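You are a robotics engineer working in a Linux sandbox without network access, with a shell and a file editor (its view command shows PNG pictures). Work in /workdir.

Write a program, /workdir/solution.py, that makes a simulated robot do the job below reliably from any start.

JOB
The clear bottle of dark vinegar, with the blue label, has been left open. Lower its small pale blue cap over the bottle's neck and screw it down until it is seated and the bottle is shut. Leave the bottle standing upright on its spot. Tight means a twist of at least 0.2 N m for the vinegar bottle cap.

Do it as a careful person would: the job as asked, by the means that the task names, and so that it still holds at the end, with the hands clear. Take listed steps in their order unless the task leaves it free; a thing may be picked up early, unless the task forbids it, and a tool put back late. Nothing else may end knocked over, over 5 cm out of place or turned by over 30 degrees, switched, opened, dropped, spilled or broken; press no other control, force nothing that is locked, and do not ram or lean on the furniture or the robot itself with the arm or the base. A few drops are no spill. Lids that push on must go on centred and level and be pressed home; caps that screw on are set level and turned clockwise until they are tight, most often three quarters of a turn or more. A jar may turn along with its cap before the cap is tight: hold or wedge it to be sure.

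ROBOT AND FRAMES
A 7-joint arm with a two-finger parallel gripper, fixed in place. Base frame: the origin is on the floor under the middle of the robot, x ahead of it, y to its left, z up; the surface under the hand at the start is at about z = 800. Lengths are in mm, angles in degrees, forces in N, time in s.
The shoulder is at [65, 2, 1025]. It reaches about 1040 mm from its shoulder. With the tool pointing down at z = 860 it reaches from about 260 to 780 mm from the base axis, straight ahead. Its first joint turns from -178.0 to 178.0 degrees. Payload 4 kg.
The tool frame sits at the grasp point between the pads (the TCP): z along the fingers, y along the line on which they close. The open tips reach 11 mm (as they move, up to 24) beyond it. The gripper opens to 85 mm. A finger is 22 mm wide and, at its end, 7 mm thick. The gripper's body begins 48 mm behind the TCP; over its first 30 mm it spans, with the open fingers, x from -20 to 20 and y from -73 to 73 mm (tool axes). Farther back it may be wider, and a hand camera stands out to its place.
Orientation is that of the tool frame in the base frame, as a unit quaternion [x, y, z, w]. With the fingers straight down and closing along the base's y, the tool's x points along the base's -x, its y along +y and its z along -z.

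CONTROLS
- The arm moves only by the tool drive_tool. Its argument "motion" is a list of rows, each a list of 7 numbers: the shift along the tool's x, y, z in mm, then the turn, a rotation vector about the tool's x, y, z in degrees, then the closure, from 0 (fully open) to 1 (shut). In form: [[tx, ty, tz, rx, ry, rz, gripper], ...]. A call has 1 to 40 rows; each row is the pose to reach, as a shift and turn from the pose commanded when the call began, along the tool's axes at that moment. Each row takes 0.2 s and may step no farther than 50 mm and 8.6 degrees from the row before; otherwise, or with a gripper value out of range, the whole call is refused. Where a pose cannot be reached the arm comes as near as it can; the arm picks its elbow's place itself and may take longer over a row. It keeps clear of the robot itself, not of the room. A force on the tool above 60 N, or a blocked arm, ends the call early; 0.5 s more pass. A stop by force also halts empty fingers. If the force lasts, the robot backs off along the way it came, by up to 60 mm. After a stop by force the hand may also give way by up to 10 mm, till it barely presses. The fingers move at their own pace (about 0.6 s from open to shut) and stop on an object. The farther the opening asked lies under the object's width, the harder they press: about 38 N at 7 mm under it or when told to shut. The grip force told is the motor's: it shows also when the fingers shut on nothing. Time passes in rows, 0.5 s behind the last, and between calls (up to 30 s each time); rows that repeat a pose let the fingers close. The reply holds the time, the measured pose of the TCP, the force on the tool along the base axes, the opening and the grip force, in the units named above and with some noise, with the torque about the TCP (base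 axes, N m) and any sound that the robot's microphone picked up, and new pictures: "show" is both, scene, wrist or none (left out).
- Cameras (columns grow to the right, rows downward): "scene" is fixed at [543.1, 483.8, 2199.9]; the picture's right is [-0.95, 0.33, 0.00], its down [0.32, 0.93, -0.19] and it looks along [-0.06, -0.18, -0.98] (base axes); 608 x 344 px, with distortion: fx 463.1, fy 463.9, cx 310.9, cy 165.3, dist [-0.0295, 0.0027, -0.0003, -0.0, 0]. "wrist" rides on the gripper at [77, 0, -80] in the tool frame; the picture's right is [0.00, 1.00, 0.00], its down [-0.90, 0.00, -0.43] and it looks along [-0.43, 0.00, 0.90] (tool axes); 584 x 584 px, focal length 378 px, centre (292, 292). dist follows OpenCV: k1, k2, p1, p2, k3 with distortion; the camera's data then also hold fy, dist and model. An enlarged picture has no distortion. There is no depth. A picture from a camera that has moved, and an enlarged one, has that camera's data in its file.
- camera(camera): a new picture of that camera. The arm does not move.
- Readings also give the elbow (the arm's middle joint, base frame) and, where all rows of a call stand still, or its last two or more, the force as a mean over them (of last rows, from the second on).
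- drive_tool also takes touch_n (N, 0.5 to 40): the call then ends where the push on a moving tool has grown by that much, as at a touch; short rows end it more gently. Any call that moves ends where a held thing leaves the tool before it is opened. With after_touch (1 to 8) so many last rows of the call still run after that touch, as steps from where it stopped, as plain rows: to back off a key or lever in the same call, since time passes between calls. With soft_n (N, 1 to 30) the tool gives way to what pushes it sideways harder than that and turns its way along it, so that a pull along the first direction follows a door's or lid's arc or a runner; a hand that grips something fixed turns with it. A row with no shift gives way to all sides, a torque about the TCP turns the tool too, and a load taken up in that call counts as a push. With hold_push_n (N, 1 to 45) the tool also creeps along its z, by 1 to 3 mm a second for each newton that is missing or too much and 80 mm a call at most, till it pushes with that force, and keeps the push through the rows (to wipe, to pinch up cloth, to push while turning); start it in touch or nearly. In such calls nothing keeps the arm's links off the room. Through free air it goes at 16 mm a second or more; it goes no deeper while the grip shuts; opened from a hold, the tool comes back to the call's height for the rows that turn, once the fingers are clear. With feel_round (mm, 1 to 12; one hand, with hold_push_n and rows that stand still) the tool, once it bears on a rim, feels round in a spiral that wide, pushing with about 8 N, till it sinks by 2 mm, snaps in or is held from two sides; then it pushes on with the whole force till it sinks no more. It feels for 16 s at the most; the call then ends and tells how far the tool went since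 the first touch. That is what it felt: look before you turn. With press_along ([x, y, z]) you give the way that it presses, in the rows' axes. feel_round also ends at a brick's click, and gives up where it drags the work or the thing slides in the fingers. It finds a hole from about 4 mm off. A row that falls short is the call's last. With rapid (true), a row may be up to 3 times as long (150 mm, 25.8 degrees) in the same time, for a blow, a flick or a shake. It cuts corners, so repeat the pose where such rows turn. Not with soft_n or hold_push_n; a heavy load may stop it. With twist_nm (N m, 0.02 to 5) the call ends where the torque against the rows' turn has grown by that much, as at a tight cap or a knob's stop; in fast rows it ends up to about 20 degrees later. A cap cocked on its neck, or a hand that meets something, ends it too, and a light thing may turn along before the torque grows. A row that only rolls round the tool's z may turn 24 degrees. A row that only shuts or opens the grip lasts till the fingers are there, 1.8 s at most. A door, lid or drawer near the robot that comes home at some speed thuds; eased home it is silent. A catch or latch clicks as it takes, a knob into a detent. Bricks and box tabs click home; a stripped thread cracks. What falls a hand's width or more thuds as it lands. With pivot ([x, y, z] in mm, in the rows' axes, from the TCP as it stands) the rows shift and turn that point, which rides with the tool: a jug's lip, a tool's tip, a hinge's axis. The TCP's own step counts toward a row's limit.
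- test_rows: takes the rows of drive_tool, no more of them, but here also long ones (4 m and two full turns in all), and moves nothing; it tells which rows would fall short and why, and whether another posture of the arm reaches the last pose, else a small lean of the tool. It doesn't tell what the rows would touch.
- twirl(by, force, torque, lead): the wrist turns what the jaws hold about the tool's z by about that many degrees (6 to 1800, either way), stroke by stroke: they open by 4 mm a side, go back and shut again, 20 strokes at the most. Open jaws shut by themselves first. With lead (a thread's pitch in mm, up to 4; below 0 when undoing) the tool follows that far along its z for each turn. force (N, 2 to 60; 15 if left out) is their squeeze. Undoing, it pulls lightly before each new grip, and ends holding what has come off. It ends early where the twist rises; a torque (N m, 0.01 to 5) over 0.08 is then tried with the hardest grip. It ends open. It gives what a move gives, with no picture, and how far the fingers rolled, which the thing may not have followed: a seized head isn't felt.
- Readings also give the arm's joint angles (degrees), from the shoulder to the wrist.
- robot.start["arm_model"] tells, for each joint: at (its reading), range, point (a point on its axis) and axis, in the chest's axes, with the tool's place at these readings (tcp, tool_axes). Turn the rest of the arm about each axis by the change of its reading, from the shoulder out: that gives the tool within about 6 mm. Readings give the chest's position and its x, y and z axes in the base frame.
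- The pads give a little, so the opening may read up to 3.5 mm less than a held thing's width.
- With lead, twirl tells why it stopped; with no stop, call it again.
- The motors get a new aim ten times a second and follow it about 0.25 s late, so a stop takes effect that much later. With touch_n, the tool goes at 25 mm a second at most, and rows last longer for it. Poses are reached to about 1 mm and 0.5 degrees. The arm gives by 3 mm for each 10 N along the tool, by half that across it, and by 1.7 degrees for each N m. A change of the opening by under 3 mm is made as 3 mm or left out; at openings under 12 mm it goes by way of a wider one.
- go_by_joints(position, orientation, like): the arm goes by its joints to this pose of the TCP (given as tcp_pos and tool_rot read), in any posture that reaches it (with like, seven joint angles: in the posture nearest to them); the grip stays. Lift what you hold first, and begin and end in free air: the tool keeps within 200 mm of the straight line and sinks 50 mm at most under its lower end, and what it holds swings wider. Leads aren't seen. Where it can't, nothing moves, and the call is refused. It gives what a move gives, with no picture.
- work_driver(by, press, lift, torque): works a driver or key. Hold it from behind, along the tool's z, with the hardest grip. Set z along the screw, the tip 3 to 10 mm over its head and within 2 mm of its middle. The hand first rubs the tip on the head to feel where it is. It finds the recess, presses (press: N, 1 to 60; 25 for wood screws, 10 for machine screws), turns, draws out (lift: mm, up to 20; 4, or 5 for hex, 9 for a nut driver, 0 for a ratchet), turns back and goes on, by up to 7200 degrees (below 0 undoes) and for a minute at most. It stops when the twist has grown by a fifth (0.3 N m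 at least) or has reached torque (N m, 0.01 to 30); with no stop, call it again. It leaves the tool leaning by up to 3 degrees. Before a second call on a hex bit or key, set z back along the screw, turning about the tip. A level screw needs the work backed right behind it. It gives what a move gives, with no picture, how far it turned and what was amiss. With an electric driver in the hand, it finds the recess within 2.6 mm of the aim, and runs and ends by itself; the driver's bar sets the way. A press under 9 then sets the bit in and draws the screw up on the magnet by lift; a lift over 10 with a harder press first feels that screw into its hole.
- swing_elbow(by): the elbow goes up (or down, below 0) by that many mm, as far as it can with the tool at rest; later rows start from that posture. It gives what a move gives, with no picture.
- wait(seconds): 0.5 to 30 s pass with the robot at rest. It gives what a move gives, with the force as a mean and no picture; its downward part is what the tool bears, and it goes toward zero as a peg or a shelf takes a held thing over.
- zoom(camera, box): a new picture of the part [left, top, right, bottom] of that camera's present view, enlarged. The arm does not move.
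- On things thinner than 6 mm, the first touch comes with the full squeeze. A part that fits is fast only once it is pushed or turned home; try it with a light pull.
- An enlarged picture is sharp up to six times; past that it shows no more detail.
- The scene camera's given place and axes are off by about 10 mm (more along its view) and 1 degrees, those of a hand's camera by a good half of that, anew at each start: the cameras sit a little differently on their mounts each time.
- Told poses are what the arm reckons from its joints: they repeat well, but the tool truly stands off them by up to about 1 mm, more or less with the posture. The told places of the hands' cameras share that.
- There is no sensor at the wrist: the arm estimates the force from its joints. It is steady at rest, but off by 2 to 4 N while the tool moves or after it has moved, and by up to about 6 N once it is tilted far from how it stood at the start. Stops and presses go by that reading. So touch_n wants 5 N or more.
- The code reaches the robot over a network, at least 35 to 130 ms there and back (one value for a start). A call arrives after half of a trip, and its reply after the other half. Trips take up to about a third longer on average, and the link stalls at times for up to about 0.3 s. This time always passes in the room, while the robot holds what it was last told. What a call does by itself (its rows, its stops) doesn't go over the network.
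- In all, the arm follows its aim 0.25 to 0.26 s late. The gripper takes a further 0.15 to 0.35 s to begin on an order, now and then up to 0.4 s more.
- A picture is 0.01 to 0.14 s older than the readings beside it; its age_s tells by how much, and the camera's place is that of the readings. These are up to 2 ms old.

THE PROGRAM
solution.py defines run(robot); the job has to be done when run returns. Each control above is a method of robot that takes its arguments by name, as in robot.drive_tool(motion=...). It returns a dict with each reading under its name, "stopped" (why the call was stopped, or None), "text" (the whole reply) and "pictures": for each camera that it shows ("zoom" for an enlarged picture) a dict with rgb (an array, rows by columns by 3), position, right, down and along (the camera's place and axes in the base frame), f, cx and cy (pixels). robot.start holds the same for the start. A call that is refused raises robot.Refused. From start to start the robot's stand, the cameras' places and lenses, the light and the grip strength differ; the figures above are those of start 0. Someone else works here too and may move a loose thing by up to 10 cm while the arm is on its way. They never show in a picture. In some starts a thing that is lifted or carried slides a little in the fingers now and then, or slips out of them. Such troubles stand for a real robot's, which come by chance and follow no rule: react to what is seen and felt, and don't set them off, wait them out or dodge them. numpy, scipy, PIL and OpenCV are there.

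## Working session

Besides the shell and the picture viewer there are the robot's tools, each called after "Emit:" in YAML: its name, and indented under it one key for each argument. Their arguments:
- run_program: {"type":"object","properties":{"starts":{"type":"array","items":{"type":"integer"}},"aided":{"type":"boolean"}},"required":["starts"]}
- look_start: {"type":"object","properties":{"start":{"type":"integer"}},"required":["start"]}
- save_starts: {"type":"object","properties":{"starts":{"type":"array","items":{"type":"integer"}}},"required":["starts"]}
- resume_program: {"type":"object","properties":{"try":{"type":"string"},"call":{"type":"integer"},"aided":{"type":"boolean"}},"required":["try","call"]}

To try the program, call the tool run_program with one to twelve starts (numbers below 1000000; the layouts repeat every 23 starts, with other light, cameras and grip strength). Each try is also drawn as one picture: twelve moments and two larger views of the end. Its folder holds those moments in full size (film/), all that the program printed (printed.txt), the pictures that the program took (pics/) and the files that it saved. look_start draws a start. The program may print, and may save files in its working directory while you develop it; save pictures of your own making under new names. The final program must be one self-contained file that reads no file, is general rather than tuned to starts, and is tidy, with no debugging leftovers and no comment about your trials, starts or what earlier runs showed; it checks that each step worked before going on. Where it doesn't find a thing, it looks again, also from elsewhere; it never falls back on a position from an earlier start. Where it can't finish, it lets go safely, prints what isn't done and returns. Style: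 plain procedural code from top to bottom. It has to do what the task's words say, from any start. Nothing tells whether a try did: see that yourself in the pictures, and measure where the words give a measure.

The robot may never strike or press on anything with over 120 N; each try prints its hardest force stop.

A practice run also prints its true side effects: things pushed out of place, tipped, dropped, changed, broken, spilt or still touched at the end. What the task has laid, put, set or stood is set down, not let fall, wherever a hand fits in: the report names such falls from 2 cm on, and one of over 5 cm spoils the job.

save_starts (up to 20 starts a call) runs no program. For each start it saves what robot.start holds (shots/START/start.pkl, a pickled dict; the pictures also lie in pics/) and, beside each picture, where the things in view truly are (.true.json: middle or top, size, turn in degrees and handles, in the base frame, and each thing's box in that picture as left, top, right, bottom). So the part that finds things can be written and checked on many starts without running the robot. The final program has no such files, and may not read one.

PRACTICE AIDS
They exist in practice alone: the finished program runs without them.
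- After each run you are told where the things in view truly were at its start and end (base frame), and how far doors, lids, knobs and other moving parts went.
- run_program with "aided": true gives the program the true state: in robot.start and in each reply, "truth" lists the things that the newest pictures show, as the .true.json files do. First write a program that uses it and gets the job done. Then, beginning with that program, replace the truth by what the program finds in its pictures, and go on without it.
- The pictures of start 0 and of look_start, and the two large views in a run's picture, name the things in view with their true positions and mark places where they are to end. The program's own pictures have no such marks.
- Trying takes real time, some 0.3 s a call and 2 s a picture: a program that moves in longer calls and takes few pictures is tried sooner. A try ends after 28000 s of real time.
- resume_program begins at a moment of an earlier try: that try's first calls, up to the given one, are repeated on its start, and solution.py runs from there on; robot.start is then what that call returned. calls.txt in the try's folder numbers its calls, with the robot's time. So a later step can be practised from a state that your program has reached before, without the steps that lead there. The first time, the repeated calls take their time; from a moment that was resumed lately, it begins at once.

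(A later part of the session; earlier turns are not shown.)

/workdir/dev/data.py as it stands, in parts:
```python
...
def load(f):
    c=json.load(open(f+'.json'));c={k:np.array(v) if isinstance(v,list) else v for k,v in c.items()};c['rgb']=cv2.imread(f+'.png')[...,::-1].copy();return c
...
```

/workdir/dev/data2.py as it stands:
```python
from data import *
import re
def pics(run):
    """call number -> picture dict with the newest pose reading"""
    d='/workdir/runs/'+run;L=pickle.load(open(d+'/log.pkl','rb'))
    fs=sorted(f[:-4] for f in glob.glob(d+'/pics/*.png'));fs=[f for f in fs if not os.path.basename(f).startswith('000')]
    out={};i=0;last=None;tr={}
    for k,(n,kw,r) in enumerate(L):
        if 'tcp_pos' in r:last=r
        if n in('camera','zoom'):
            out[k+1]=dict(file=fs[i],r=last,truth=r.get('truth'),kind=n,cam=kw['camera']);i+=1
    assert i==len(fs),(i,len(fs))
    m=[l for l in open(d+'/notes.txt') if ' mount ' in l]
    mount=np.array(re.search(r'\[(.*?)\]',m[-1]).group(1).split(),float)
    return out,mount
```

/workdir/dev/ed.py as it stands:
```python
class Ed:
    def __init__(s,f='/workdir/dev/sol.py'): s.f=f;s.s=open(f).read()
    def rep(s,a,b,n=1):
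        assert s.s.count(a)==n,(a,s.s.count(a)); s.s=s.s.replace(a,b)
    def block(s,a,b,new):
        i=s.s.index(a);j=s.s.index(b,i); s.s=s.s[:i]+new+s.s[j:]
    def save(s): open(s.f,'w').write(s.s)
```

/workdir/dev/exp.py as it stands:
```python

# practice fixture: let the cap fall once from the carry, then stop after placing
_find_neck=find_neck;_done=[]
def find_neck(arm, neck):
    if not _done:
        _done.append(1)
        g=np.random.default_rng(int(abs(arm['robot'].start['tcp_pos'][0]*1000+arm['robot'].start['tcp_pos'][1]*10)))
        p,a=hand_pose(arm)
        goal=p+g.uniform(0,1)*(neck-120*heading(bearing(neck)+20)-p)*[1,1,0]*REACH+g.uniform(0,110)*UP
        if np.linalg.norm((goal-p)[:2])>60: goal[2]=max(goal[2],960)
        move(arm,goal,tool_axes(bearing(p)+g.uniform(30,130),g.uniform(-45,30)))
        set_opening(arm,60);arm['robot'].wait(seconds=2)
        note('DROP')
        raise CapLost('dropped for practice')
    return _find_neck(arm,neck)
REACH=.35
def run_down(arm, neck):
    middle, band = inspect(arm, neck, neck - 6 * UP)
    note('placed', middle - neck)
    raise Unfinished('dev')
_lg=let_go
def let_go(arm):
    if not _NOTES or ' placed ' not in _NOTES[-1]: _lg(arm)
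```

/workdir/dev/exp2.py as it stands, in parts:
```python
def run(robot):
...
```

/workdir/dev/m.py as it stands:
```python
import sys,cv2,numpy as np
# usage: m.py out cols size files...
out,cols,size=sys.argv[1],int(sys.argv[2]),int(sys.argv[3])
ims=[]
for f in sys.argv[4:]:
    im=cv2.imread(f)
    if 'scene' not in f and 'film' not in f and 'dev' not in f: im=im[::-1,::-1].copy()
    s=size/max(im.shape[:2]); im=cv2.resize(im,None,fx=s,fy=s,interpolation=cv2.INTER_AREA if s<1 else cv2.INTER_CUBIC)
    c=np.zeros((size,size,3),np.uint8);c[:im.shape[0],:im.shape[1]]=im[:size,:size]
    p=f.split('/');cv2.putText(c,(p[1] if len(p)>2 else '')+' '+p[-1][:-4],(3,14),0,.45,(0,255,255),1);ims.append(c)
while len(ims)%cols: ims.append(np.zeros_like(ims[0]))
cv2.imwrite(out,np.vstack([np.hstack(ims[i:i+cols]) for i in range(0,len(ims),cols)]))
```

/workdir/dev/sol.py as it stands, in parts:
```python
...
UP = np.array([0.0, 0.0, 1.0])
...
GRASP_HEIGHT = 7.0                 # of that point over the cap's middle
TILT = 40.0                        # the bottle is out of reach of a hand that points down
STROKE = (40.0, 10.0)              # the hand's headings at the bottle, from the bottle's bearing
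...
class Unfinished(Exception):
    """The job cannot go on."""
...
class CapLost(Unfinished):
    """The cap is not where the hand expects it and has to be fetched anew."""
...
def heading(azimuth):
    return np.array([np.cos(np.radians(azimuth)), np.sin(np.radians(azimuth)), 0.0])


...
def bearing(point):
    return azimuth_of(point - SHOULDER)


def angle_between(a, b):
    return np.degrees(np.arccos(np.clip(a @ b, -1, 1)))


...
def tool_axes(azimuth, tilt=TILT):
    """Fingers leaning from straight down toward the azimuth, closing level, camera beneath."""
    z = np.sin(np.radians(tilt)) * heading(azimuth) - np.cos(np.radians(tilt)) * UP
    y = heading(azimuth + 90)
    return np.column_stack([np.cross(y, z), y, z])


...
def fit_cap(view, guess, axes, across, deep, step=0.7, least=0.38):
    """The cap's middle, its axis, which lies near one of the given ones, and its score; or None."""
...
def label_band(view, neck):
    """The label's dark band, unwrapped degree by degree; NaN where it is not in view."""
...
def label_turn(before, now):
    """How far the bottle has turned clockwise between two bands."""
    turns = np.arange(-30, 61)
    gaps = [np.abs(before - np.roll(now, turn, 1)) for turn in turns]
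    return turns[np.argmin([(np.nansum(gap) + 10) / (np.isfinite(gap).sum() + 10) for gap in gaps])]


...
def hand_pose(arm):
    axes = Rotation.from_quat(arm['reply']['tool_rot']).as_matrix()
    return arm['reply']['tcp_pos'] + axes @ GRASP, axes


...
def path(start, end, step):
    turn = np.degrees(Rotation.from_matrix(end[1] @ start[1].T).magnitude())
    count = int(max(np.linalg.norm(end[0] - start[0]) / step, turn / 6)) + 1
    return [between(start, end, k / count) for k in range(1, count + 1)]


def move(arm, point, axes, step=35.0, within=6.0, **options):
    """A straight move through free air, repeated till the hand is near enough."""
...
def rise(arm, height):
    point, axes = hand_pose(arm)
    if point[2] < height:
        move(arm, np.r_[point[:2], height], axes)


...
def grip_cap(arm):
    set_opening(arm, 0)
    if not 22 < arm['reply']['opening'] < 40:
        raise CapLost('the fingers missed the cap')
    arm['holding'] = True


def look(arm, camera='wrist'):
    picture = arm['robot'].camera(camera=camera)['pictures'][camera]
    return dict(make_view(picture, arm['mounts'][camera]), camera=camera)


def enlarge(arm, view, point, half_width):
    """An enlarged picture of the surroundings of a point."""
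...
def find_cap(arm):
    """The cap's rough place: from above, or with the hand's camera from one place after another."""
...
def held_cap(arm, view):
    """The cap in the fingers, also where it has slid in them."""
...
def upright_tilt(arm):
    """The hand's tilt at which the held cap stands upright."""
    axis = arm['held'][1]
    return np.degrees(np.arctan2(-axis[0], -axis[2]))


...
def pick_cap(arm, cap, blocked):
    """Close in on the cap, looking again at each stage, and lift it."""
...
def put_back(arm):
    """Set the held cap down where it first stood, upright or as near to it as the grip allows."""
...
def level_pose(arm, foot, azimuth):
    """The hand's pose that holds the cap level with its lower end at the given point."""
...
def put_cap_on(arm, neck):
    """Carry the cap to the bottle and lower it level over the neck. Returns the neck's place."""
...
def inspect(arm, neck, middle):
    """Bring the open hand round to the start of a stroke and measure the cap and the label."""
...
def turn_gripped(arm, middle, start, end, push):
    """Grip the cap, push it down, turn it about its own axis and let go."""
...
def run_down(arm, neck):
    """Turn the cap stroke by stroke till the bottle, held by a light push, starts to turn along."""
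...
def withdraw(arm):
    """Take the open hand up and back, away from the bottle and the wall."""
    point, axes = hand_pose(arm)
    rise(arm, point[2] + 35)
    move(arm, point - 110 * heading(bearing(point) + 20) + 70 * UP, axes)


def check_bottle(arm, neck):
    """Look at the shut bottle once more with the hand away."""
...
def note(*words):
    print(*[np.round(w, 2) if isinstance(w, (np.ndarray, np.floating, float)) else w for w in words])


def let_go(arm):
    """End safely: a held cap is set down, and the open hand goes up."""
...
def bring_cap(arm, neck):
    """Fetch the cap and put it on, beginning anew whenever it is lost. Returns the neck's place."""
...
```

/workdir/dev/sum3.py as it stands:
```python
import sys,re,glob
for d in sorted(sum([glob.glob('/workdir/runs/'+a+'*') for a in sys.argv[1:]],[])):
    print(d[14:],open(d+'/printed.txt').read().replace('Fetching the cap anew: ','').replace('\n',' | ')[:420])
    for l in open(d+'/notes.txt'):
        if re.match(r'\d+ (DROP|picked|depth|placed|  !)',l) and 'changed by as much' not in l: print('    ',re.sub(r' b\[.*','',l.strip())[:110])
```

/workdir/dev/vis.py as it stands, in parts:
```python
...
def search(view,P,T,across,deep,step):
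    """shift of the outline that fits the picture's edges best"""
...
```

```bash
cd /workdir && awk '$1>72 && $1<100' runs/027*/notes.txt | cut -c1-150; python3 - <<'E'
import pickle,numpy as np,glob
L=pickle.load(open(glob.glob('runs/027*')[0]+'/log.pkl','rb'))
for k in range(80,98):
    n,kw,r=L[k]
    if 'tcp_pos' in r: print(k+1,len(kw['motion']),r['tcp_pos'],r['contact_force'],r['opening'],r['joint angles'] if k==84 else '')
E
grep -h depth runs/02[346]*/notes.txt | awk '{printf "%s ",$3}'
```

```text
73 picked az -257.06 23.7 tilt 38.66 c[384 212 836 y13 t89] b[557 619 899 y-31 t0]
75 cap [383.21 211.63 895.01] [-0.22  0.98  0.  ] 0.72 c[384 212 895 y13 t90] b[557 619 899 y-31 t0]
79 neck [557.12 619.69 995.88] 0.68 0.98 c[519 508 1108 y-67 t0] b[557 619 899 y-31 t0]
79 cap [ 518.74  508.08 1107.41] [-0.01 -0.    1.  ] 0.76 c[519 508 1108 y-67 t0] b[557 619 899 y-31 t0]
82 neck [556.79 620.03 997.18] 0.6 0.97 c[558 619 1029 y-52 t0] b[557 619 899 y-31 t0]
82 cap [ 557.42  619.24 1028.12] [-0. -0.  1.] 0.71 c[558 619 1029 y-52 t0] b[557 619 899 y-31 t0]
86   ! drive_tool stopped in row 6: the force on the tool changed by as much as was asked; the commanded pose now lies on the row's line, as far along
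86 depth -0.67 az 86.26 c[557 620 1011 y-52 t0] b[557 619 899 y-31 t0]
88 cap [ 556.68  619.76 1029.57] [-0.  0.  1.] 0.71 c[557 620 1030 y-51 t0] b[557 619 899 y-31 t0]
91 neck [556.86 619.9  996.92] 0.59 0.97 c[557 620 1032 y-52 t0] b[557 619 899 y-31 t0]
91 cap [ 556.82  620.2  1031.06] [0.   0.03 1.  ] 0.7 c[557 620 1032 y-52 t0] b[557 619 899 y-31 t0]
97   ! drive_tool stopped in row 16: the force on the tool changed by as much as was asked; the commanded pose now lies on the row's line, as far alon
97 depth 18.67 az 86.3 c[558 620 993 y-52 t0] b[558 620 899 y-31 t0]
83 4 [556.3, 612.8, 1030.0] [0.8, -1.4, -0.4] 35.1 
84 3 [556.3, 612.7, 1030.3] [0.9, -1.3, -0.5] 35.1 
85 3 [556.2, 612.6, 1029.4] [0.7, 0.2, -0.2] 35.1 [35.4, 51.2, -15.1, 44.5, -18.0, 56.7, -129.6]
86 20 [556.1, 612.9, 1027.0] [1.5, -0.2, 0.8] 35.1 
87 4 [556.6, 612.1, 1045.9] [1.6, 1.0, -1.2] 35.1 
89 3 [556.5, 612.2, 1048.0] [2.1, 0.6, -0.8] 35.1 
92 4 [556.3, 611.5, 1029.2] [2.4, -0.1, -0.5] 35.1 
93 3 [556.3, 611.5, 1030.2] [2.5, -0.1, -0.8] 35.1 
94 3 [556.5, 611.1, 1029.0] [2.4, 0.1, -0.3] 35.1 
95 3 [556.2, 611.5, 1030.2] [2.5, 0.8, 0.5] 35.1 
96 3 [556.2, 611.5, 1030.1] [2.5, 0.9, 0.3] 35.1 
97 20 [557.1, 611.8, 1008.0] [3.2, 0.2, 0.6] 35.1 
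98 1 [557.2, 610.7, 1007.8] [2.8, -0.7, 0.1] 47.3 
-0.28 18.4 -3.71 18.94 19.12 18.52 18.31 17.94 17.81 18.62 18.28 18.3 18.1 18.47 18.12 19.15 18.17 17.66 0.24 1.25 -0.8 -0.92 -1.71 -0.84 None 18.37 None 19.06 18.94 18.81 19.04 18.71 18.19 18.63 18.55 
```

```bash
cd /workdir && python3 - <<'E'
import re,glob,numpy as np
D=[];S=[]
for d in sorted(glob.glob('runs/02[37]_*')):
    N=open(d+'/notes.txt').read().split('\n')
    z=lambda l:float(re.search(r'\[(.*?)\]',l).group(1).split()[2])
    pl=[l for l in N if ' placed ' in l];af=[l for l in N if ' after ' in l]
    if not af: continue
    k=int(pl[0].split()[0])
    sc=[float(re.findall(r'\] ([\d.]+)',l)[0]) for l in N if re.match(r'\d+ cap',l) and int(l.split()[0])>=k]
    print(d[5:],'descent',np.round([z(pl[0])-z(a) for a in af],1),'min score',min(sc))
E
python3 - <<'E'
import sys;sys.path.insert(0,'/workdir/dev')
from ed import Ed
e=Ed()
e.rep("note_grip","record_grip",3)
e.rep('''    if not 22 < arm['reply']['opening'] < 40:
        raise CapLost('the fingers missed the cap')
    arm['holding'] = True
''','''    if not 22 < arm['reply']['opening'] < 42:
        raise CapLost('the fingers missed the cap')
''')
e.rep('''    grip_cap(arm)
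    record_grip(arm, seen)
''','''    grip_cap(arm)
    record_grip(arm, seen)
    arm['holding'] = True
''')
e.rep('''    for attempt in range(6):
        azimuth = bearing(neck) + STROKE[0] - 5''','''    for attempt in range(8):
        azimuth = bearing(neck) + STROKE[0] - 5''')
e.rep("neck + (20 + attempt) * UP","neck + 20 * UP")
e.rep("""        point, axes = level_pose(arm, neck, azimuth)
        move(arm, point + 3""","""        nudge = 1.1 * heading(azimuth + 90 * attempt) if 1 < attempt < 6 else 0
        point, axes = level_pose(arm, neck + nudge, azimuth)
        move(arm, point + 3""")
e.block("def inspect","def turn_gripped",'''def inspect(arm, neck, middle):
    """Bring the open hand round to the start of a stroke and measure the cap and the label."""
    for height, reach in ((GRASP_HEIGHT, 9), (12, 9), (25, 16)):
        move(arm, middle + height * UP, tool_axes(bearing(neck) + STROKE[0]), within=2)
        view = look(arm)
        cap = fit_cap(view, middle, [UP], reach, reach, reach / 13)
        if cap is not None and angle_between(cap[1], UP) < 6:
            return cap[0], label_band(view, np.r_[cap[0][:2], neck[2]])
    raise Unfinished('the cap does not sit level on the neck')


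''')
e.block("def run_down","def twist_by_tips",'''def run_down(arm, neck):
    """Turn the cap stroke by stroke till the bottle, held by a light push, starts to turn along.

    The bottle is then turned back by its cap. A cap that binds before it has sunk is undone first.
    """
    first, last = bearing(neck) + np.array(STROKE)
    middle, band = inspect(arm, neck, neck - 6 * UP)
    note('placed', middle - neck)
    loose, strokes = middle[2], 0
    for _ in range(30):
        turn_gripped(arm, middle, first, last, 11)
        strokes += 1
        middle, now = inspect(arm, neck, middle)
        turn = label_turn(band, now)
        note('after', middle - neck, turn)
        if turn <= 5:
            continue
        turn_gripped(arm, middle, first - min(turn, 30), first, 0)
        middle = inspect(arm, neck, middle)[0]
        if strokes > 6 or middle[2] < loose - 1.5:
            return middle, band
        for _ in range(strokes + 1):
            turn_gripped(arm, middle, last, first, 11)
        middle, band = inspect(arm, neck, middle)
        strokes = 0
    raise Unfinished('the cap turns without seating')


''')
e.block("def withdraw","def note(",'''def withdraw(arm):
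    """Take the open hand up and back, away from the bottle and the wall."""
    point, axes = hand_pose(arm)
    rise(arm, point[2] + 35)
    move(arm, point - 110 * heading(bearing(point) + 20) + 70 * UP, axes)


def capped(arm, neck):
    """Whether the cap is seen level and down over the neck, with the bottle on its spot."""
    seat = neck - 7 * UP
    for _ in range(2):
        cap = fit_cap(enlarge(arm, look(arm), seat, 45), seat, [UP], 20, 20, 1.3, least=0.5)
        if cap is not None:
            note('final', cap[0] - seat, angle_between(cap[1], UP))
            return np.linalg.norm(cap[0] - seat) < 20 and cap[0][2] < neck[2] + 2 and angle_between(cap[1], UP) < 6
    return False


''')
e.block("def bring_cap","def run(",'''def bring_cap(arm, neck):
    """Fetch the cap and put it on, beginning anew whenever it is lost. Returns the neck's place."""
    cap, blocked = None, 0
    for _ in range(14):
        try:
            cap = cap or find_cap(arm)
            if np.linalg.norm((cap[0] - neck)[:2]) < 100:
                raise Unfinished('the cap lies too close to the open bottle to be taken safely')
            pick_cap(arm, cap, blocked)
            blocked = 0
            held_cap(arm, look(arm))
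            if abs(upright_tilt(arm) - TILT) < 14 and abs(arm['held'][1][1]) < 0.7:
                return put_cap_on(arm, neck)
            cap = put_back(arm)
        except (CapLost, Blocked) as trouble:
            print(f'Fetching the cap anew: {trouble}.')
            cap, blocked = None, blocked + isinstance(trouble, Blocked)
            let_go(arm)
            if np.linalg.norm((hand_pose(arm)[0] - neck)[:2]) < 30 and capped(arm, neck):
                move(arm, neck + 40 * UP, tool_axes(bearing(neck) + STROKE[0]), step=15)
                return neck
    raise Unfinished('the cap could not be brought to the bottle')


''')
e.rep('''        undone = 'the bottle is shut but its stand is not confirmed'
        withdraw(arm)
        check_bottle(arm, neck)
''','''        undone = 'the cap is tightened, but the last check failed'
        withdraw(arm)
        if not capped(arm, neck):
            raise Unfinished('the shut bottle is not seen upright on its spot')
''')
e.rep("bearing_on","loaded",2)
e.save()
E
```

```text
023_start40 descent [-0.4  0.2  0.4  0.9  1.   1.7  1.5  2.2  2.5] min score 0.39
023_start41 descent [1.2 1.7 2.  2.4 2.8 2.6 3.2 3.4 3.7] min score 0.43
023_start42 descent [-0.2  0.2  0.4  0.9  1.2  2.1  2.3  2.   2.7] min score 0.44
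023_start43 descent [0.1 0.4 0.6 0.5 0.9 1.9 1.6 2.6 2.6] min score 0.36
023_start44 descent [0.1 0.6 0.8 1.  1.9 2.  2.2 2.6 3.1] min score 0.45
023_start46 descent [1.  0.9 1.1 1.2 1.6 2.  2.6 2.9 3.6] min score 0.4
023_start47 descent [0.7 0.6 1.2 1.3 1.8 2.1 2.4 2.6 2.7] min score 0.38
023_start48 descent [0.1 0.4 1.1 1.4 1.4 1.7 2.2 2.6 2.9] min score 0.45
023_start49 descent [0.4 0.9 1.6 1.4 1.7 2.1 2.4 2.8 3.6] min score 0.47
023_start51 descent [0.  0.1 0.2 0.8 1.2 1.6 1.8 2.  2.1] min score 0.43
027_start56 descent [-0.2  0.2  0.7  1.   1.8  1.8  1.8  2.6  2.4] min score 0.55
```

```bash
cd /workdir && sed -i 's/g.uniform(0,1)\*(neck/g.uniform(.35,1)*(neck/; s/^REACH=.*/REACH=1/; s/goal\[2\]=max(goal\[2\],960)/goal[2]=g.uniform(990,1100)/; s/tool_axes(bearing(p)+g.uniform(30,130),g.uniform(-45,30))/tool_axes(bearing(p)+g.uniform(30,70),g.uniform(30,45))/' dev/exp.py && cat dev/sol.py dev/exp.py dev/wrap.py > solution.py; python3 -c "import solution"
```

```text
(no output)
```

Emit:
run_program:
  starts: [6,7,8,9,10,11]
  aided: true

```text
start 6: the program ran to its end; ended at 2601 s after 764 calls; force stops 0; side effects: vinegar/cap tipped; picture: runs/028_start6/film.png
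truly, at the start (base frame, mm): vinegar bottle middle [628.0, 549.0, 899.0], turned -31.0 degrees; glass wok lid middle [260.0, 303.0, 839.0], turned -45.0 degrees; pink dish rag middle [220.0, 731.0, 1063.0], its own corners [[208.0, 776.0, 990.0], [201.0, 721.0, 990.0], [219.0, 680.0, 1003.0], [239.0, 759.0, 989.0]], 21% lying open; bamboo chopping board middle [430.0, 212.0, 809.0], turned -45.0 degrees; vinegar bottle cap middle [452.0, 142.0, 831.0], turned -45.0 degrees; lettuce leaf middle [246.0, 504.0, 714.0], turned -177.0 degrees; small rice bowl middle [513.0, 374.0, 828.0], turned -65.0 degrees; piece of raw pork middle [515.0, 377.0, 824.0]
truly, at the end (base frame, mm): vinegar bottle middle [628.0, 549.0, 899.0], turned -31.0 degrees; vinegar bottle cap middle [480.0, 361.0, 851.0], turned -66.0 degrees; piece of raw pork middle [515.0, 377.0, 824.0]; small rice bowl middle [513.0, 374.0, 828.0], turned -65.0 degrees; leek middle [548.0, 246.0, 829.0], turned -45.0 degrees; large soup bowl middle [659.0, 414.0, 855.0], turned 105.0 degrees; salt jar lid middle [559.0, 589.0, 896.0], turned to -0.0 degrees (shut 0.0, open 85.0); oil jug lid middle [496.0, 647.0, 962.0], turned to -0.0 degrees (shut 0.0, open 85.0); bamboo chopping board middle [430.0, 212.0, 809.0], turned -45.0 degrees; white china plate middle [661.0, 416.0, 823.0], turned -41.0 degrees; white china plate middle [663.0, 417.0, 817.0], turned 55.0 degrees; steel plate middle [665.0, 419.0, 812.0], turned -45.0 degrees; glass wok lid middle [260.0, 303.0, 839.0], turned -45.0 degrees; glass salt jar middle [547.0, 589.0, 845.0], turned -179.0 degrees; glass oil jug middle [486.0, 643.0, 877.0], turned -160.0 degrees; sugar jar lid middle [431.0, 722.0, 896.0], turned to -0.0 degrees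 (shut 0.0, open 85.0)
truly, parts that move: oil jug lid turns from 0 (shut) to 85 (open) degrees: -0 at the start, -0 to -0 on the way, -0 at the end; salt jar lid turns from 0 (shut) to 85 (open) degrees: -0 at the start, -0 to -0 on the way, -0 at the end; kitchen scale tare button slides from 0 (shut) to 2 (open) mm: -0 at the start, -0 to -0 on the way, -0 at the end; top drawer slides from 0 (shut) to 475 (open) mm: 0 at the start, 0 to 0 on the way, 0 at the end; sugar jar lid turns from 0 (shut) to 85 (open) degrees: -0 at the start, -0 to -0 on the way, -0 at the end; dish soap pump slides from 0 (shut) to 16 (open) mm: -0 at the start, -0 to -0 on the way, -0 at the end
Fetching the cap anew: dropped for practice.
Fetching the cap anew: the cap does not keep still.
Fetching the cap anew: the cap does not keep still.
Fetching the cap anew: the cap does not keep still.
Fetching the cap anew: the cap does not keep still.
Fetching the cap anew: the cap does not keep still.
Fetching the cap anew: the cap does not keep still.
Fetching the cap anew: the cap does not keep still.
Fetching the cap anew: the cap does not keep still.
Fetching the cap anew: the cap does not keep still.
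Fetching the cap anew: the cap does not keep still.
Fetching the cap anew: the cap does not keep still.
Fetching the cap anew: the cap does not keep still.
Fetching the cap anew: the cap does not keep still.
Not done: the cap is not on the bottle, because the cap could not be brought to the bottle.

start 7: the program ran to its end; ended at 850 s after 238 calls; force stops 0; side effects: none; picture: runs/028_start7/film.png
truly, at the start (base frame, mm): vinegar bottle middle [557.0, 619.0, 899.0], turned -31.0 degrees; vinegar bottle cap middle [382.0, 212.0, 831.0], turned -45.0 degrees; leek middle [477.0, 316.0, 829.0], turned -45.0 degrees; bamboo chopping board middle [359.0, 282.0, 809.0], turned -45.0 degrees; scrap of leek skin middle [259.0, 151.0, 801.0], turned -40.0 degrees
truly, at the end (base frame, mm): vinegar bottle middle [557.0, 619.0, 899.0], turned -31.0 degrees; vinegar bottle cap middle [628.0, 348.0, 813.0], turned -79.0 degrees; leek middle [477.0, 316.0, 829.0], turned -45.0 degrees; large soup bowl middle [589.0, 485.0, 855.0], turned 105.0 degrees; white china plate middle [590.0, 487.0, 823.0], turned -41.0 degrees; white china plate middle [593.0, 488.0, 817.0], turned 55.0 degrees; steel plate middle [594.0, 489.0, 812.0], turned -45.0 degrees; piece of raw pork middle [444.0, 448.0, 824.0]; small rice bowl middle [442.0, 445.0, 828.0], turned -65.0 degrees; dip dish middle [771.0, 326.0, 815.0], turned -45.0 degrees; bamboo chopping board middle [359.0, 282.0, 809.0], turned -45.0 degrees; salt jar lid middle [488.0, 659.0, 896.0], turned to -0.0 degrees (shut 0.0, open 85.0); teaspoon middle [855.0, 361.0, 807.0], turned -45.0 degrees; kitchen scale middle [838.0, 167.0, 809.0], turned -41.0 degrees; utensil crock middle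 [916.0, 435.0, 865.0], turned -45.0 degrees; glass salt jar middle [477.0, 659.0, 845.0], turned -179.0 degrees
truly, parts that move: salt jar lid turns from 0 (shut) to 85 (open) degrees: -0 at the start, -0 to -0 on the way, -0 at the end; oil jug lid turns from 0 (shut) to 85 (open) degrees: -0 at the start, -0 to -0 on the way, -0 at the end
Fetching the cap anew: dropped for practice.
Fetching the cap anew: the cap is no longer where it was seen.
Fetching the cap anew: the cap is no longer where it was seen.
Fetching the cap anew: the cap is no longer where it was seen.
Fetching the cap anew: the cap is no longer where it was seen.
Fetching the cap anew: the cap is no longer where it was seen.
Fetching the cap anew: the cap is no longer where it was seen.
Fetching the cap anew: the cap is no longer where it was seen.
Fetching the cap anew: the cap is no longer where it was seen.
Fetching the cap anew: the cap is no longer where it was seen.
Fetching the cap anew: the cap is no longer where it was seen.
Fetching the cap anew: the cap is no longer where it was seen.
Fetching the cap anew: the cap is no longer where it was seen.
Fetching the cap anew: the cap is no longer where it was seen.
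Not done: the cap is not on the bottle, because the cap could not be brought to the bottle.

start 8: the program ran to its end; ended at 856 s after 217 calls; force stops 0; side effects: vinegar/cap tipped; picture: runs/028_start8/film.png
truly, at the start (base frame, mm): vinegar bottle middle [593.0, 584.0, 899.0], turned -31.0 degrees; vinegar bottle cap middle [417.0, 177.0, 831.0], turned -45.0 degrees; bamboo chopping board middle [394.0, 247.0, 809.0], turned -45.0 degrees; leek middle [512.0, 281.0, 829.0], turned -45.0 degrees; glass wok lid middle [224.0, 338.0, 839.0], turned -45.0 degrees; scrap of leek skin middle [294.0, 116.0, 801.0], turned -40.0 degrees; small rice bowl middle [478.0, 410.0, 828.0], turned -65.0 degrees; piece of raw pork middle [480.0, 413.0, 824.0]
truly, at the end (base frame, mm): vinegar bottle middle [593.0, 584.0, 899.0], turned -31.0 degrees; vinegar bottle cap middle [481.0, 432.0, 854.0], turned 90.0 degrees; piece of raw pork middle [471.0, 406.0, 825.0]; small rice bowl middle [465.0, 403.0, 829.0], turned -59.0 degrees; salt jar lid middle [524.0, 624.0, 896.0], turned to -0.0 degrees (shut 0.0, open 85.0); large soup bowl middle [641.0, 452.0, 854.0], turned 106.0 degrees; oil jug lid middle [461.0, 682.0, 962.0], turned to -0.0 degrees (shut 0.0, open 85.0); white china plate middle [630.0, 453.0, 822.0], turned -40.0 degrees; leek middle [510.0, 279.0, 829.0], turned -44.0 degrees; white china plate middle [630.0, 453.0, 817.0], turned 55.0 degrees; scrap of leek skin middle [553.0, 526.0, 801.0], turned 15.0 degrees; steel plate middle [630.0, 454.0, 812.0], turned -45.0 degrees; glass salt jar middle [512.0, 624.0, 845.0], turned -179.0 degrees; glass oil jug middle [451.0, 678.0, 877.0], turned -160.0 degrees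; bamboo chopping board middle [394.0, 247.0, 809.0], turned -45.0 degrees; glass wok lid middle [224.0, 338.0, 839.0], turned -45.0 degrees
truly, parts that move: salt jar lid turns from 0 (shut) to 85 (open) degrees: -0 at the start, -0 to -0 on the way, -0 at the end; oil jug lid turns from 0 (shut) to 85 (open) degrees: -0 at the start, -0 to -0 on the way, -0 at the end; sugar jar lid turns from 0 (shut) to 85 (open) degrees: -0 at the start, -0 to -0 on the way, -0 at the end; dish soap pump slides from 0 (shut) to 16 (open) mm: -0 at the start, -0 to -0 on the way, -0 at the end
Fetching the cap anew: dropped for practice.
Fetching the cap anew: the cap is no longer where it was seen.
Fetching the cap anew: the cap is no longer where it was seen.
Fetching the cap anew: the cap is no longer where it was seen.
Fetching the cap anew: the cap is no longer where it was seen.
Fetching the cap anew: the cap is no longer where it was seen.
Fetching the cap anew: the cap is no longer where it was seen.
Fetching the cap anew: the cap is no longer where it was seen.
Fetching the cap anew: the cap is no longer where it was seen.
Fetching the cap anew: the cap is no longer where it was seen.
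Fetching the cap anew: the cap is no longer where it was seen.
Fetching the cap anew: the arm does not reach its goal.
Fetching the cap anew: the cap is no longer where it was seen.
Fetching the cap anew: the cap is no longer where it was seen.
Not done: the cap is not on the bottle, because the cap could not be brought to the bottle.

start 9: the program ran to its end; ended at 725 s after 228 calls; force stops 0; side effects: vinegar/cap tipped; meat bowl was pushed out of place; picture: runs/028_start9/film.png
truly, at the start (base frame, mm): vinegar bottle middle [628.0, 548.0, 899.0], turned -31.0 degrees; glass wok lid middle [260.0, 303.0, 839.0], turned -45.0 degrees; vinegar bottle cap middle [453.0, 141.0, 831.0], turned -45.0 degrees; bamboo chopping board middle [430.0, 211.0, 809.0], turned -45.0 degrees
truly, at the end (base frame, mm): vinegar bottle middle [628.0, 548.0, 899.0], turned -31.0 degrees; vinegar bottle cap middle [456.0, 154.0, 864.0], turned -121.0 degrees; small rice bowl middle [457.0, 189.0, 846.0], turned -69.0 degrees; piece of raw pork middle [459.0, 200.0, 843.0]; bamboo chopping board middle [430.0, 211.0, 809.0], turned -45.0 degrees; glass wok lid middle [260.0, 303.0, 839.0], turned -45.0 degrees; leek middle [548.0, 245.0, 829.0], turned -45.0 degrees
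truly, parts that move: oil jug lid turns from 0 (shut) to 85 (open) degrees: -0 at the start, -0 to -0 on the way, -0 at the end; salt jar lid turns from 0 (shut) to 85 (open) degrees: -0 at the start, -0 to -0 on the way, -0 at the end; sugar jar lid turns from 0 (shut) to 85 (open) degrees: -0 at the start, -0 to -0 on the way, -0 at the end; dish soap pump slides from 0 (shut) to 16 (open) mm: -0 at the start, -0 to -0 on the way, -0 at the end
Fetching the cap anew: the cap slipped out of the fingers.
Fetching the cap anew: dropped for practice.
Fetching the cap anew: the arm was stopped on its way (stopped in row 3: the arm was blocked; the commanded pose is now the measured one).
Fetching the cap anew: the cap is no longer where it was seen.
Fetching the cap anew: the cap is no longer where it was seen.
Fetching the cap anew: the cap cannot be made out in the fingers.
Fetching the cap anew: the arm was stopped on its way (stopped in row 3: the arm was blocked (hand on something outside); the commanded pose is now the measured one).
Fetching the cap anew: the cap is no longer where it was seen.
Fetching the cap anew: the cap is no longer where it was seen.
Fetching the cap anew: the cap is no longer where it was seen.
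Fetching the cap anew: the cap is no longer where it was seen.
Fetching the cap anew: the cap is no longer where it was seen.
Fetching the cap anew: the cap is no longer where it was seen.
Fetching the cap anew: the cap is no longer where it was seen.
Not done: the cap is not on the bottle, because the cap could not be brought to the bottle.

start 10: the program ran to its end; ended at 309 s after 124 calls; force stops 0; side effects: none; picture: runs/028_start10/film.png
truly, at the start (base frame, mm): vinegar bottle middle [557.0, 619.0, 899.0], turned -31.0 degrees; vinegar bottle cap middle [382.0, 212.0, 831.0], turned -45.0 degrees; bamboo chopping board middle [359.0, 282.0, 809.0], turned -45.0 degrees; glass wok lid middle [189.0, 374.0, 839.0], turned -45.0 degrees; leek middle [477.0, 316.0, 829.0], turned -45.0 degrees; small rice bowl middle [442.0, 445.0, 828.0], turned -65.0 degrees; piece of raw pork middle [444.0, 448.0, 824.0]; scrap of leek skin middle [259.0, 151.0, 801.0], turned -40.0 degrees; large soup bowl middle [589.0, 485.0, 855.0], turned 105.0 degrees; white china plate middle [590.0, 487.0, 823.0], turned -41.0 degrees; white china plate middle [593.0, 488.0, 817.0], turned 55.0 degrees; steel plate middle [594.0, 489.0, 812.0], turned -45.0 degrees; salt jar lid middle [488.0, 659.0, 896.0], turned to -0.0 degrees (shut 0.0, open 85.0); oil jug lid middle [426.0, 717.0, 962.0], turned to -0.0 degrees (shut 0.0, open 85.0)
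truly, at the end (base frame, mm): vinegar bottle middle [557.0, 620.0, 899.0], turned -31.0 degrees; vinegar bottle cap middle [557.0, 620.0, 993.0], turned -145.0 degrees; salt jar lid middle [488.0, 659.0, 896.0], turned to -0.0 degrees (shut 0.0, open 85.0); oil jug lid middle [426.0, 717.0, 962.0], turned to -0.0 degrees (shut 0.0, open 85.0); glass salt jar middle [477.0, 659.0, 845.0], turned -179.0 degrees; large soup bowl middle [589.0, 485.0, 855.0], turned 105.0 degrees; glass oil jug middle [415.0, 714.0, 877.0], turned -160.0 degrees; white china plate middle [590.0, 487.0, 823.0], turned -41.0 degrees; white china plate middle [593.0, 488.0, 817.0], turned 55.0 degrees; steel plate middle [594.0, 489.0, 812.0], turned -45.0 degrees; piece of raw pork middle [444.0, 448.0, 824.0]; small rice bowl middle [442.0, 445.0, 828.0], turned -65.0 degrees; sugar jar lid middle [360.0, 793.0, 896.0], turned to -0.0 degrees (shut 0.0, open 85.0); glass sugar jar middle [349.0, 790.0, 845.0], turned -167.0 degrees; dish soap pump middle [301.0, 842.0, 1042.0], slid to -0.0 (shut 0.0, open 16.0); leek middle [477.0, 316.0, 829.0], turned -45.0 degrees
truly, parts that move: salt jar lid turns from 0 (shut) to 85 (open) degrees: -0 at the start, -0 to -0 on the way, -0 at the end; oil jug lid turns from 0 (shut) to 85 (open) degrees: -0 at the start, -0 to -0 on the way, -0 at the end; sugar jar lid turns from 0 (shut) to 85 (open) degrees: -0 at the start, -0 to -0 on the way, -0 at the end; dish soap pump slides from 0 (shut) to 16 (open) mm: -0 at the start, -0 to -0 on the way, -0 at the end
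Fetching the cap anew: dropped for practice.
Fetching the cap anew: the arm was stopped on its way (stopped in row 4: the force on the tool changed by as much as was asked; the commanded pose now lies on the row's line, as far along as the tool got).
Not done: the cap is not screwed down, because dev.

start 11: the program ran to its end; ended at 1876 s after 581 calls; force stops 0; side effects: vinegar/cap tipped; meat bowl was pushed out of place; picture: runs/028_start11/film.png
truly, at the start (base frame, mm): vinegar bottle middle [593.0, 584.0, 899.0], turned -31.0 degrees; glass wok lid middle [224.0, 338.0, 839.0], turned -45.0 degrees; bamboo chopping board middle [394.0, 247.0, 809.0], turned -45.0 degrees; small rice bowl middle [478.0, 410.0, 828.0], turned -65.0 degrees; piece of raw pork middle [480.0, 413.0, 824.0]; vinegar bottle cap middle [417.0, 177.0, 831.0], turned -45.0 degrees; leek middle [512.0, 281.0, 829.0], turned -45.0 degrees; scrap of leek skin middle [294.0, 116.0, 801.0], turned -40.0 degrees; oil jug lid middle [461.0, 682.0, 962.0], turned to -0.0 degrees (shut 0.0, open 85.0); salt jar lid middle [524.0, 624.0, 896.0], turned to -0.0 degrees (shut 0.0, open 85.0); large soup bowl middle [624.0, 449.0, 855.0], turned 105.0 degrees; pink dish rag middle [185.0, 767.0, 1063.0], its own corners [[172.0, 812.0, 990.0], [166.0, 756.0, 990.0], [184.0, 716.0, 1003.0], [204.0, 794.0, 989.0]], 21% lying open; glass oil jug middle [451.0, 678.0, 877.0], turned -160.0 degrees; glass salt jar middle [512.0, 624.0, 845.0], turned -179.0 degrees; lettuce leaf middle [210.0, 540.0, 714.0], turned -177.0 degrees; white china plate middle [626.0, 451.0, 823.0], turned -41.0 degrees
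truly, at the end (base frame, mm): vinegar bottle middle [593.0, 584.0, 899.0], turned -31.0 degrees; vinegar bottle cap middle [416.0, 157.0, 866.0], turned -124.0 degrees; piece of raw pork middle [443.0, 173.0, 842.0]; bamboo chopping board middle [394.0, 247.0, 809.0], turned -45.0 degrees; small rice bowl middle [445.0, 167.0, 846.0], turned -86.0 degrees; leek middle [513.0, 281.0, 829.0], turned -45.0 degrees; glass wok lid middle [224.0, 338.0, 839.0], turned -45.0 degrees; large soup bowl middle [627.0, 450.0, 854.0], turned 106.0 degrees; white china plate middle [629.0, 452.0, 822.0], turned -40.0 degrees; white china plate middle [629.0, 453.0, 817.0], turned 56.0 degrees; salt jar lid middle [524.0, 624.0, 896.0], turned to -0.0 degrees (shut 0.0, open 85.0); steel plate middle [630.0, 454.0, 812.0], turned -44.0 degrees; oil jug lid middle [461.0, 682.0, 962.0], turned to -0.0 degrees (shut 0.0, open 85.0); glass salt jar middle [512.0, 624.0, 845.0], turned -179.0 degrees; glass oil jug middle [451.0, 678.0, 877.0], turned -160.0 degrees
truly, parts that move: oil jug lid turns from 0 (shut) to 85 (open) degrees: -0 at the start, -0 to -0 on the way, -0 at the end; salt jar lid turns from 0 (shut) to 85 (open) degrees: -0 at the start, -0 to -0 on the way, -0 at the end; sugar jar lid turns from 0 (shut) to 85 (open) degrees: -0 at the start, -0 to -0 on the way, -0 at the end
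Fetching the cap anew: dropped for practice.
Fetching the cap anew: the arm was stopped on its way (stopped in row 15: the force on the tool changed by as much as was asked; the commanded pose now lies on the row's line, as far along as the tool got).
Fetching the cap anew: the arm was stopped on its way (stopped in row 7: the force on the tool changed by as much as was asked; the commanded pose now lies on the row's line, as far along as the tool got).
Fetching the cap anew: the arm was stopped on its way (stopped in row 5: the force on the tool changed by as much as was asked; the commanded pose now lies on the row's line, as far along as the tool got).
Fetching the cap anew: the cap does not keep still.
Fetching the cap anew: the cap does not keep still.
Fetching the cap anew: the cap does not keep still.
Fetching the cap anew: the cap does not keep still.
Fetching the cap anew: the cap does not keep still.
Fetching the cap anew: the cap does not keep still.
Fetching the cap anew: the cap does not keep still.
Fetching the cap anew: the cap does not keep still.
Fetching the cap anew: the cap does not keep still.
Not done: the cap is not on the bottle, because the cap could not be brought to the bottle.
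```

```bash
cd /workdir && python3 dev/sum3.py 028
```

```text
028_start10 dropped for practice. | the arm was stopped on its way (stopped in row 4: the force on the tool changed by as much as was asked; the commanded pose now lies on the row's line, as far along as the tool got). | Not done: the cap is not screwed down, because dev. | 
     18 picked az -256.66 29.5 tilt 38.96 c[382 212 831 y-45 t0]
     23 DROP c[522 313 813 y131 t180]
     70 picked az 53.34 29.6 tilt -179.96 c[523 313 814 y130 t180]
     91 picked az -256.66 30.0 tilt 126.86 c[381 212 832 y170 t180]
     110 picked az -256.45 29.7 tilt 38.51 c[385 212 836 y-166 t90]
     121 depth 18.93 az 86.18 c[557 620 993 y-146 t0]
     124 placed [-0.08  0.52 -5.33] c[557 620 993 y-145 t0]
028_start11 dropped for practice. | the arm was stopped on its way (stopped in row 15: the force on the tool changed by as much as was asked; the commanded pose now lies on the row's line, as far along as the tool got). | the arm was stopped on its way (stopped in row 7: the force on the tool changed by as much as was asked; the commanded pose now lies on the row's line, as far along as the tool got). | the arm was stopped on it
     19 picked az -263.6 44.6 tilt 38.86 c[417 177 832 y-45 t0]
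     24 DROP c[456 398 850 y-122 t156]
     138 picked az -263.6 44.7 tilt 163.88 c[459 401 852 y-120 t161]
028_start6 dropped for practice. | the cap does not keep still. | the cap does not keep still. | the cap does not keep still. | the cap does not keep still. | the cap does not keep still. | the cap does not keep still. | the cap does not keep still. | the cap does not keep still. | the cap does not keep still. | the cap does not keep still. | the cap does not keep still. | the cap does not keep still. | the cap does not keep st
     20 picked az 89.94 29.1 tilt 39.02 c[453 142 832 y-45 t0]
     25 DROP c[480 361 851 y-66 t83]
028_start7 dropped for practice. | the cap is no longer where it was seen. | the cap is no longer where it was seen. | the cap is no longer where it was seen. | the cap is no longer where it was seen. | the cap is no longer where it was seen. | the cap is no longer where it was seen. | the cap is no longer where it was seen. | the cap is no longer where it was seen. | the cap is no longer where it was seen. | the cap is no long
     23 picked az -256.74 20.8 tilt 39.29 c[382 212 832 y-45 t0]
     28 DROP c[628 348 813 y-79 t0]
028_start8 dropped for practice. | the cap is no longer where it was seen. | the cap is no longer where it was seen. | the cap is no longer where it was seen. | the cap is no longer where it was seen. | the cap is no longer where it was seen. | the cap is no longer where it was seen. | the cap is no longer where it was seen. | the cap is no longer where it was seen. | the cap is no longer where it was seen. | the cap is no long
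     19 picked az -263.61 32.7 tilt 38.39 c[418 177 832 y-45 t0]
     24 DROP c[496 437 853 y82 t149]
028_start9 the cap slipped out of the fingers. | dropped for practice. | the arm was stopped on its way (stopped in row 3: the arm was blocked; the commanded pose is now the measured one). | the cap is no longer where it was seen. | the cap is no longer where it was seen. | the cap cannot be made out in the fingers. | the arm was stopped on its way (stopped in row 3: the arm was blocked (hand on something outside); the commande
     20 picked az 89.81 37.3 tilt 39.02 c[453 141 832 y-45 t1]
     21   ! drive_tool stopped in row 6: the held thing left the tool; the commanded pose is now the measured one  
     48 picked az -253.14 36.4 tilt 38.42 c[445 164 836 y15 t90]
     53 DROP c[517 338 851 y-98 t68]
     63   ! drive_tool stopped in row 3: the arm was blocked; the commanded pose is now the measured one  c[517 338
     118 picked az -175.38 37.0 tilt -0.46 c[517 343 857 y-122 t84]
     138   ! drive_tool stopped in row 3: the arm was blocked (hand on something outside); the commanded pose is no
```

```bash
cd /workdir && f(){ sed 's/ b\[.*//; s/ c\[.*//' runs/028_start$1/notes.txt | awk -v a=$2 -v b=$3 '$1>a && $1<b' | cut -c1-80; echo; }; f 7 28 46; f 6 25 56; f 8 24 42; python3 - <<'E'
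import pickle,numpy as np
for s,ks in ((9,(60,61,62,117,118)),(11,(137,138)),(10,(69,))):
    L=pickle.load(open(f'runs/028_start{s}/log.pkl','rb'))
    for k in ks:
        n,kw,r=L[k]
        if 'tcp_pos' in r: print(s,k+1,r['tcp_pos'],r['contact_force'],r['opening'],r['joint angles'],r['stopped'])
import sys;sys.path.insert(0,'dev')
from data2 import *
import subprocess
fs=[]
for run,k0 in (('028_start7',28),('028_start6',25),('028_start8',24)):
    P,m=pics(run);ks=[k for k in P if k>k0 and P[k]['cam']=='wrist'];fs+=[P[k]['file']+'.png' for k in ([k for k in P if k>k0][0],*ks[:3])]
subprocess.run(['python3','dev/m.py','dev/v.png','4','380']+fs)
E
```

```text
31 cap [602.35 339.57 846.08] [0.02 0.   1.  ] 0.6
31 cap [612.52 338.35 739.23] [ 0.15  0.05 -0.99] 0.62
32 cap [531.82 616.5  733.08] [ 0.02 -0.06 -1.  ] 0.41
32 cap [508.93 562.7  921.55] [0.66 0.55 0.52] 0.39
37 cap [629.95 347.27 815.2 ] [-0.  0.  1.] 0.44
37 cap [629.95 347.27 815.19] [-0.  0.  1.] 0.44
38 cap [629.95 347.29 814.98] [-0.  0.  1.] 0.42
38 cap [621.38 320.4  892.94] [-0.1  -0.38  0.92] 0.16
42 cap [532.14 616.69 732.24] [ 0.05 -0.07 -1.  ] 0.42
42 cap [508.11 565.98 906.02] [0.67 0.55 0.5 ] 0.36

29 cap [667.06 606.66 811.18] [ 0.02 -0.07 -1.  ] 0.34
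29 cap [651.24 579.89 832.67] [-0.93  0.36 -0.05] 0.43
30 cap [786.73 659.46 828.17] [0.03 0.01 1.  ] 0.24
30 cap [809.2  647.57 832.14] [0.57 0.54 0.62] 0.49
31 cap [911.69 593.23 767.33] [ 0.07 -0.01 -1.  ] 0.27
31 cap [873.75 591.58 822.  ] [0.56 0.55 0.62] 0.52
35 cap [482.05 363.65 834.11] [-0.05 -0.02 -1.  ] 0.24
35 cap [500.98 419.61 787.25] [ 0.36  0.44 -0.82] 0.51
36 cap [597.05 511.21 852.7 ] [ 0.01  0.04 -1.  ] 0.33
36 cap [611.81 535.08 824.61] [ 0.39  0.37 -0.84] 0.39
37 cap [622.68 549.8  844.02] [-0.    0.01 -1.  ] 0.25
37 cap [652.8  626.06 787.24] [-0.39 -0.36 -0.85] 0.52
39 cap [505.61 363.66 920.17] [ 0.05  0.03 -1.  ] 0.44
39 cap [514.07 381.47 859.26] [0.91 0.37 0.19] 0.71
40 cap [636.8  536.24 903.23] [ 0.03  0.11 -0.99] 0.35
40 cap [646.71 562.05 866.9 ] [ 0.12  0.5  -0.86] 0.4
41 cap [824.02 697.94 750.93] [-0.07  0.11 -0.99] 0.26
41 cap [805.9  645.62 837.52] [0.58 0.54 0.62] 0.48
45 cap [479.8  354.16 867.44] [ 0.04 -0.    1.  ] 0.44
45 cap [479.51 361.62 851.54] [0.91 0.38 0.15] 0.76
49 cap [482.3  359.   837.82] [0.01 0.02 1.  ] 0.31
49 cap [476.71 359.38 855.66] [-0.93 -0.37 -0.02] 0.64
50 cap [481.36 359.48 842.48] [0.03 0.04 1.  ] 0.28
50 cap [476.64 359.32 855.89] [-0.93 -0.38 -0.02] 0.63
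55 cap [477.09 360.41 857.42] [-0.03 -0.02  1.  ] 0.36
55 cap [477.31 360.49 851.38] [0.91 0.39 0.12] 0.8

27 cap [600.12 604.72 793.79] [-0.07  0.11  0.99] 0.37
27 cap [585.75 540.4  925.19] [-0.32  0.22 -0.92] 0.34
28 cap [311.31 484.53 835.3 ] [ 0.1  -0.08  0.99] 0.26
28 cap [338.78 461.38 873.06] [ 0.5  -0.55 -0.67] 0.35
31 cap [501.21 470.   829.86] [0.03 0.08 1.  ] 0.25
31 cap [494.68 438.33 856.51] [-0.4  -0.33 -0.85] 0.7
32 cap [582.7  597.8  843.38] [ 0.    0.04 -1.  ] 0.26
32 cap [589.   634.49 793.84] [ 0.12  0.84 -0.52] 0.49
33 cap [589.7  622.59 828.18] [-0.05  0.04 -1.  ] 0.28
33 cap [605.52 704.97 773.13] [-0.41 -0.29 -0.86] 0.44
37 cap [501.19 473.65 771.05] [-0.    0.02 -1.  ] 0.34
37 cap [496.99 439.96 851.85] [0.44 0.22 0.87] 0.48
38 cap [593.12 576.76 844.44] [-0.03  0.02 -1.  ] 0.32
38 cap [571.41 573.3  812.42] [-0.45 -0.49 -0.75] 0.32
39 cap [501.62 455.1  821.29] [-0.04 -0.07  1.  ] 0.37
39 cap [495.88 438.44 854.19] [-0.41 -0.33 -0.85] 0.69

9 61 [678.3, 514.0, 1034.0] [-17.5, -27.1, 2.4] 60.4 [42.6, 52.9, 8.6, 33.1, -6.4, 64.1, -130.2] None
9 62 [676.8, 513.7, 1034.3] [-16.2, -37.6, 9.0] 61.5 [41.5, 54.1, 7.6, 30.0, -7.3, 67.1, -128.9] None
9 63 [670.5, 519.5, 1028.7] [-4.3, -6.3, -2.6] 60.0 [42.5, 55.1, 8.3, 28.1, -6.8, 69.3, -130.8] stopped in row 3: the arm was blocked; the commanded pose is now the measured one
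9 118 [516.8, 340.0, 869.2] [1.9, -1.0, 1.7] 34.9 [29.9, 44.5, -11.9, 74.7, 9.0, 61.1, -38.4] None
9 119 [516.0, 339.9, 923.5] [1.6, -0.7, -4.8] 33.2 [30.9, 42.0, -11.8, 68.6, 8.8, 70.9, -37.7] None
11 138 [455.9, 408.4, 856.0] [0.7, 2.7, 14.2] 40.0 [54.1, 44.2, 14.4, 77.7, -10.8, 57.8, -121.2] None
11 139 [456.0, 397.5, 896.6] [-0.2, -0.8, -1.8] 38.1 [51.8, 43.1, 14.3, 71.3, -11.4, 69.3, -121.0] None
10 70 [523.4, 312.5, 828.7] [0.1, -2.9, 0.8] 34.8 [44.8, 46.4, 19.5, 79.9, -16.6, 56.4, -148.3] None
```

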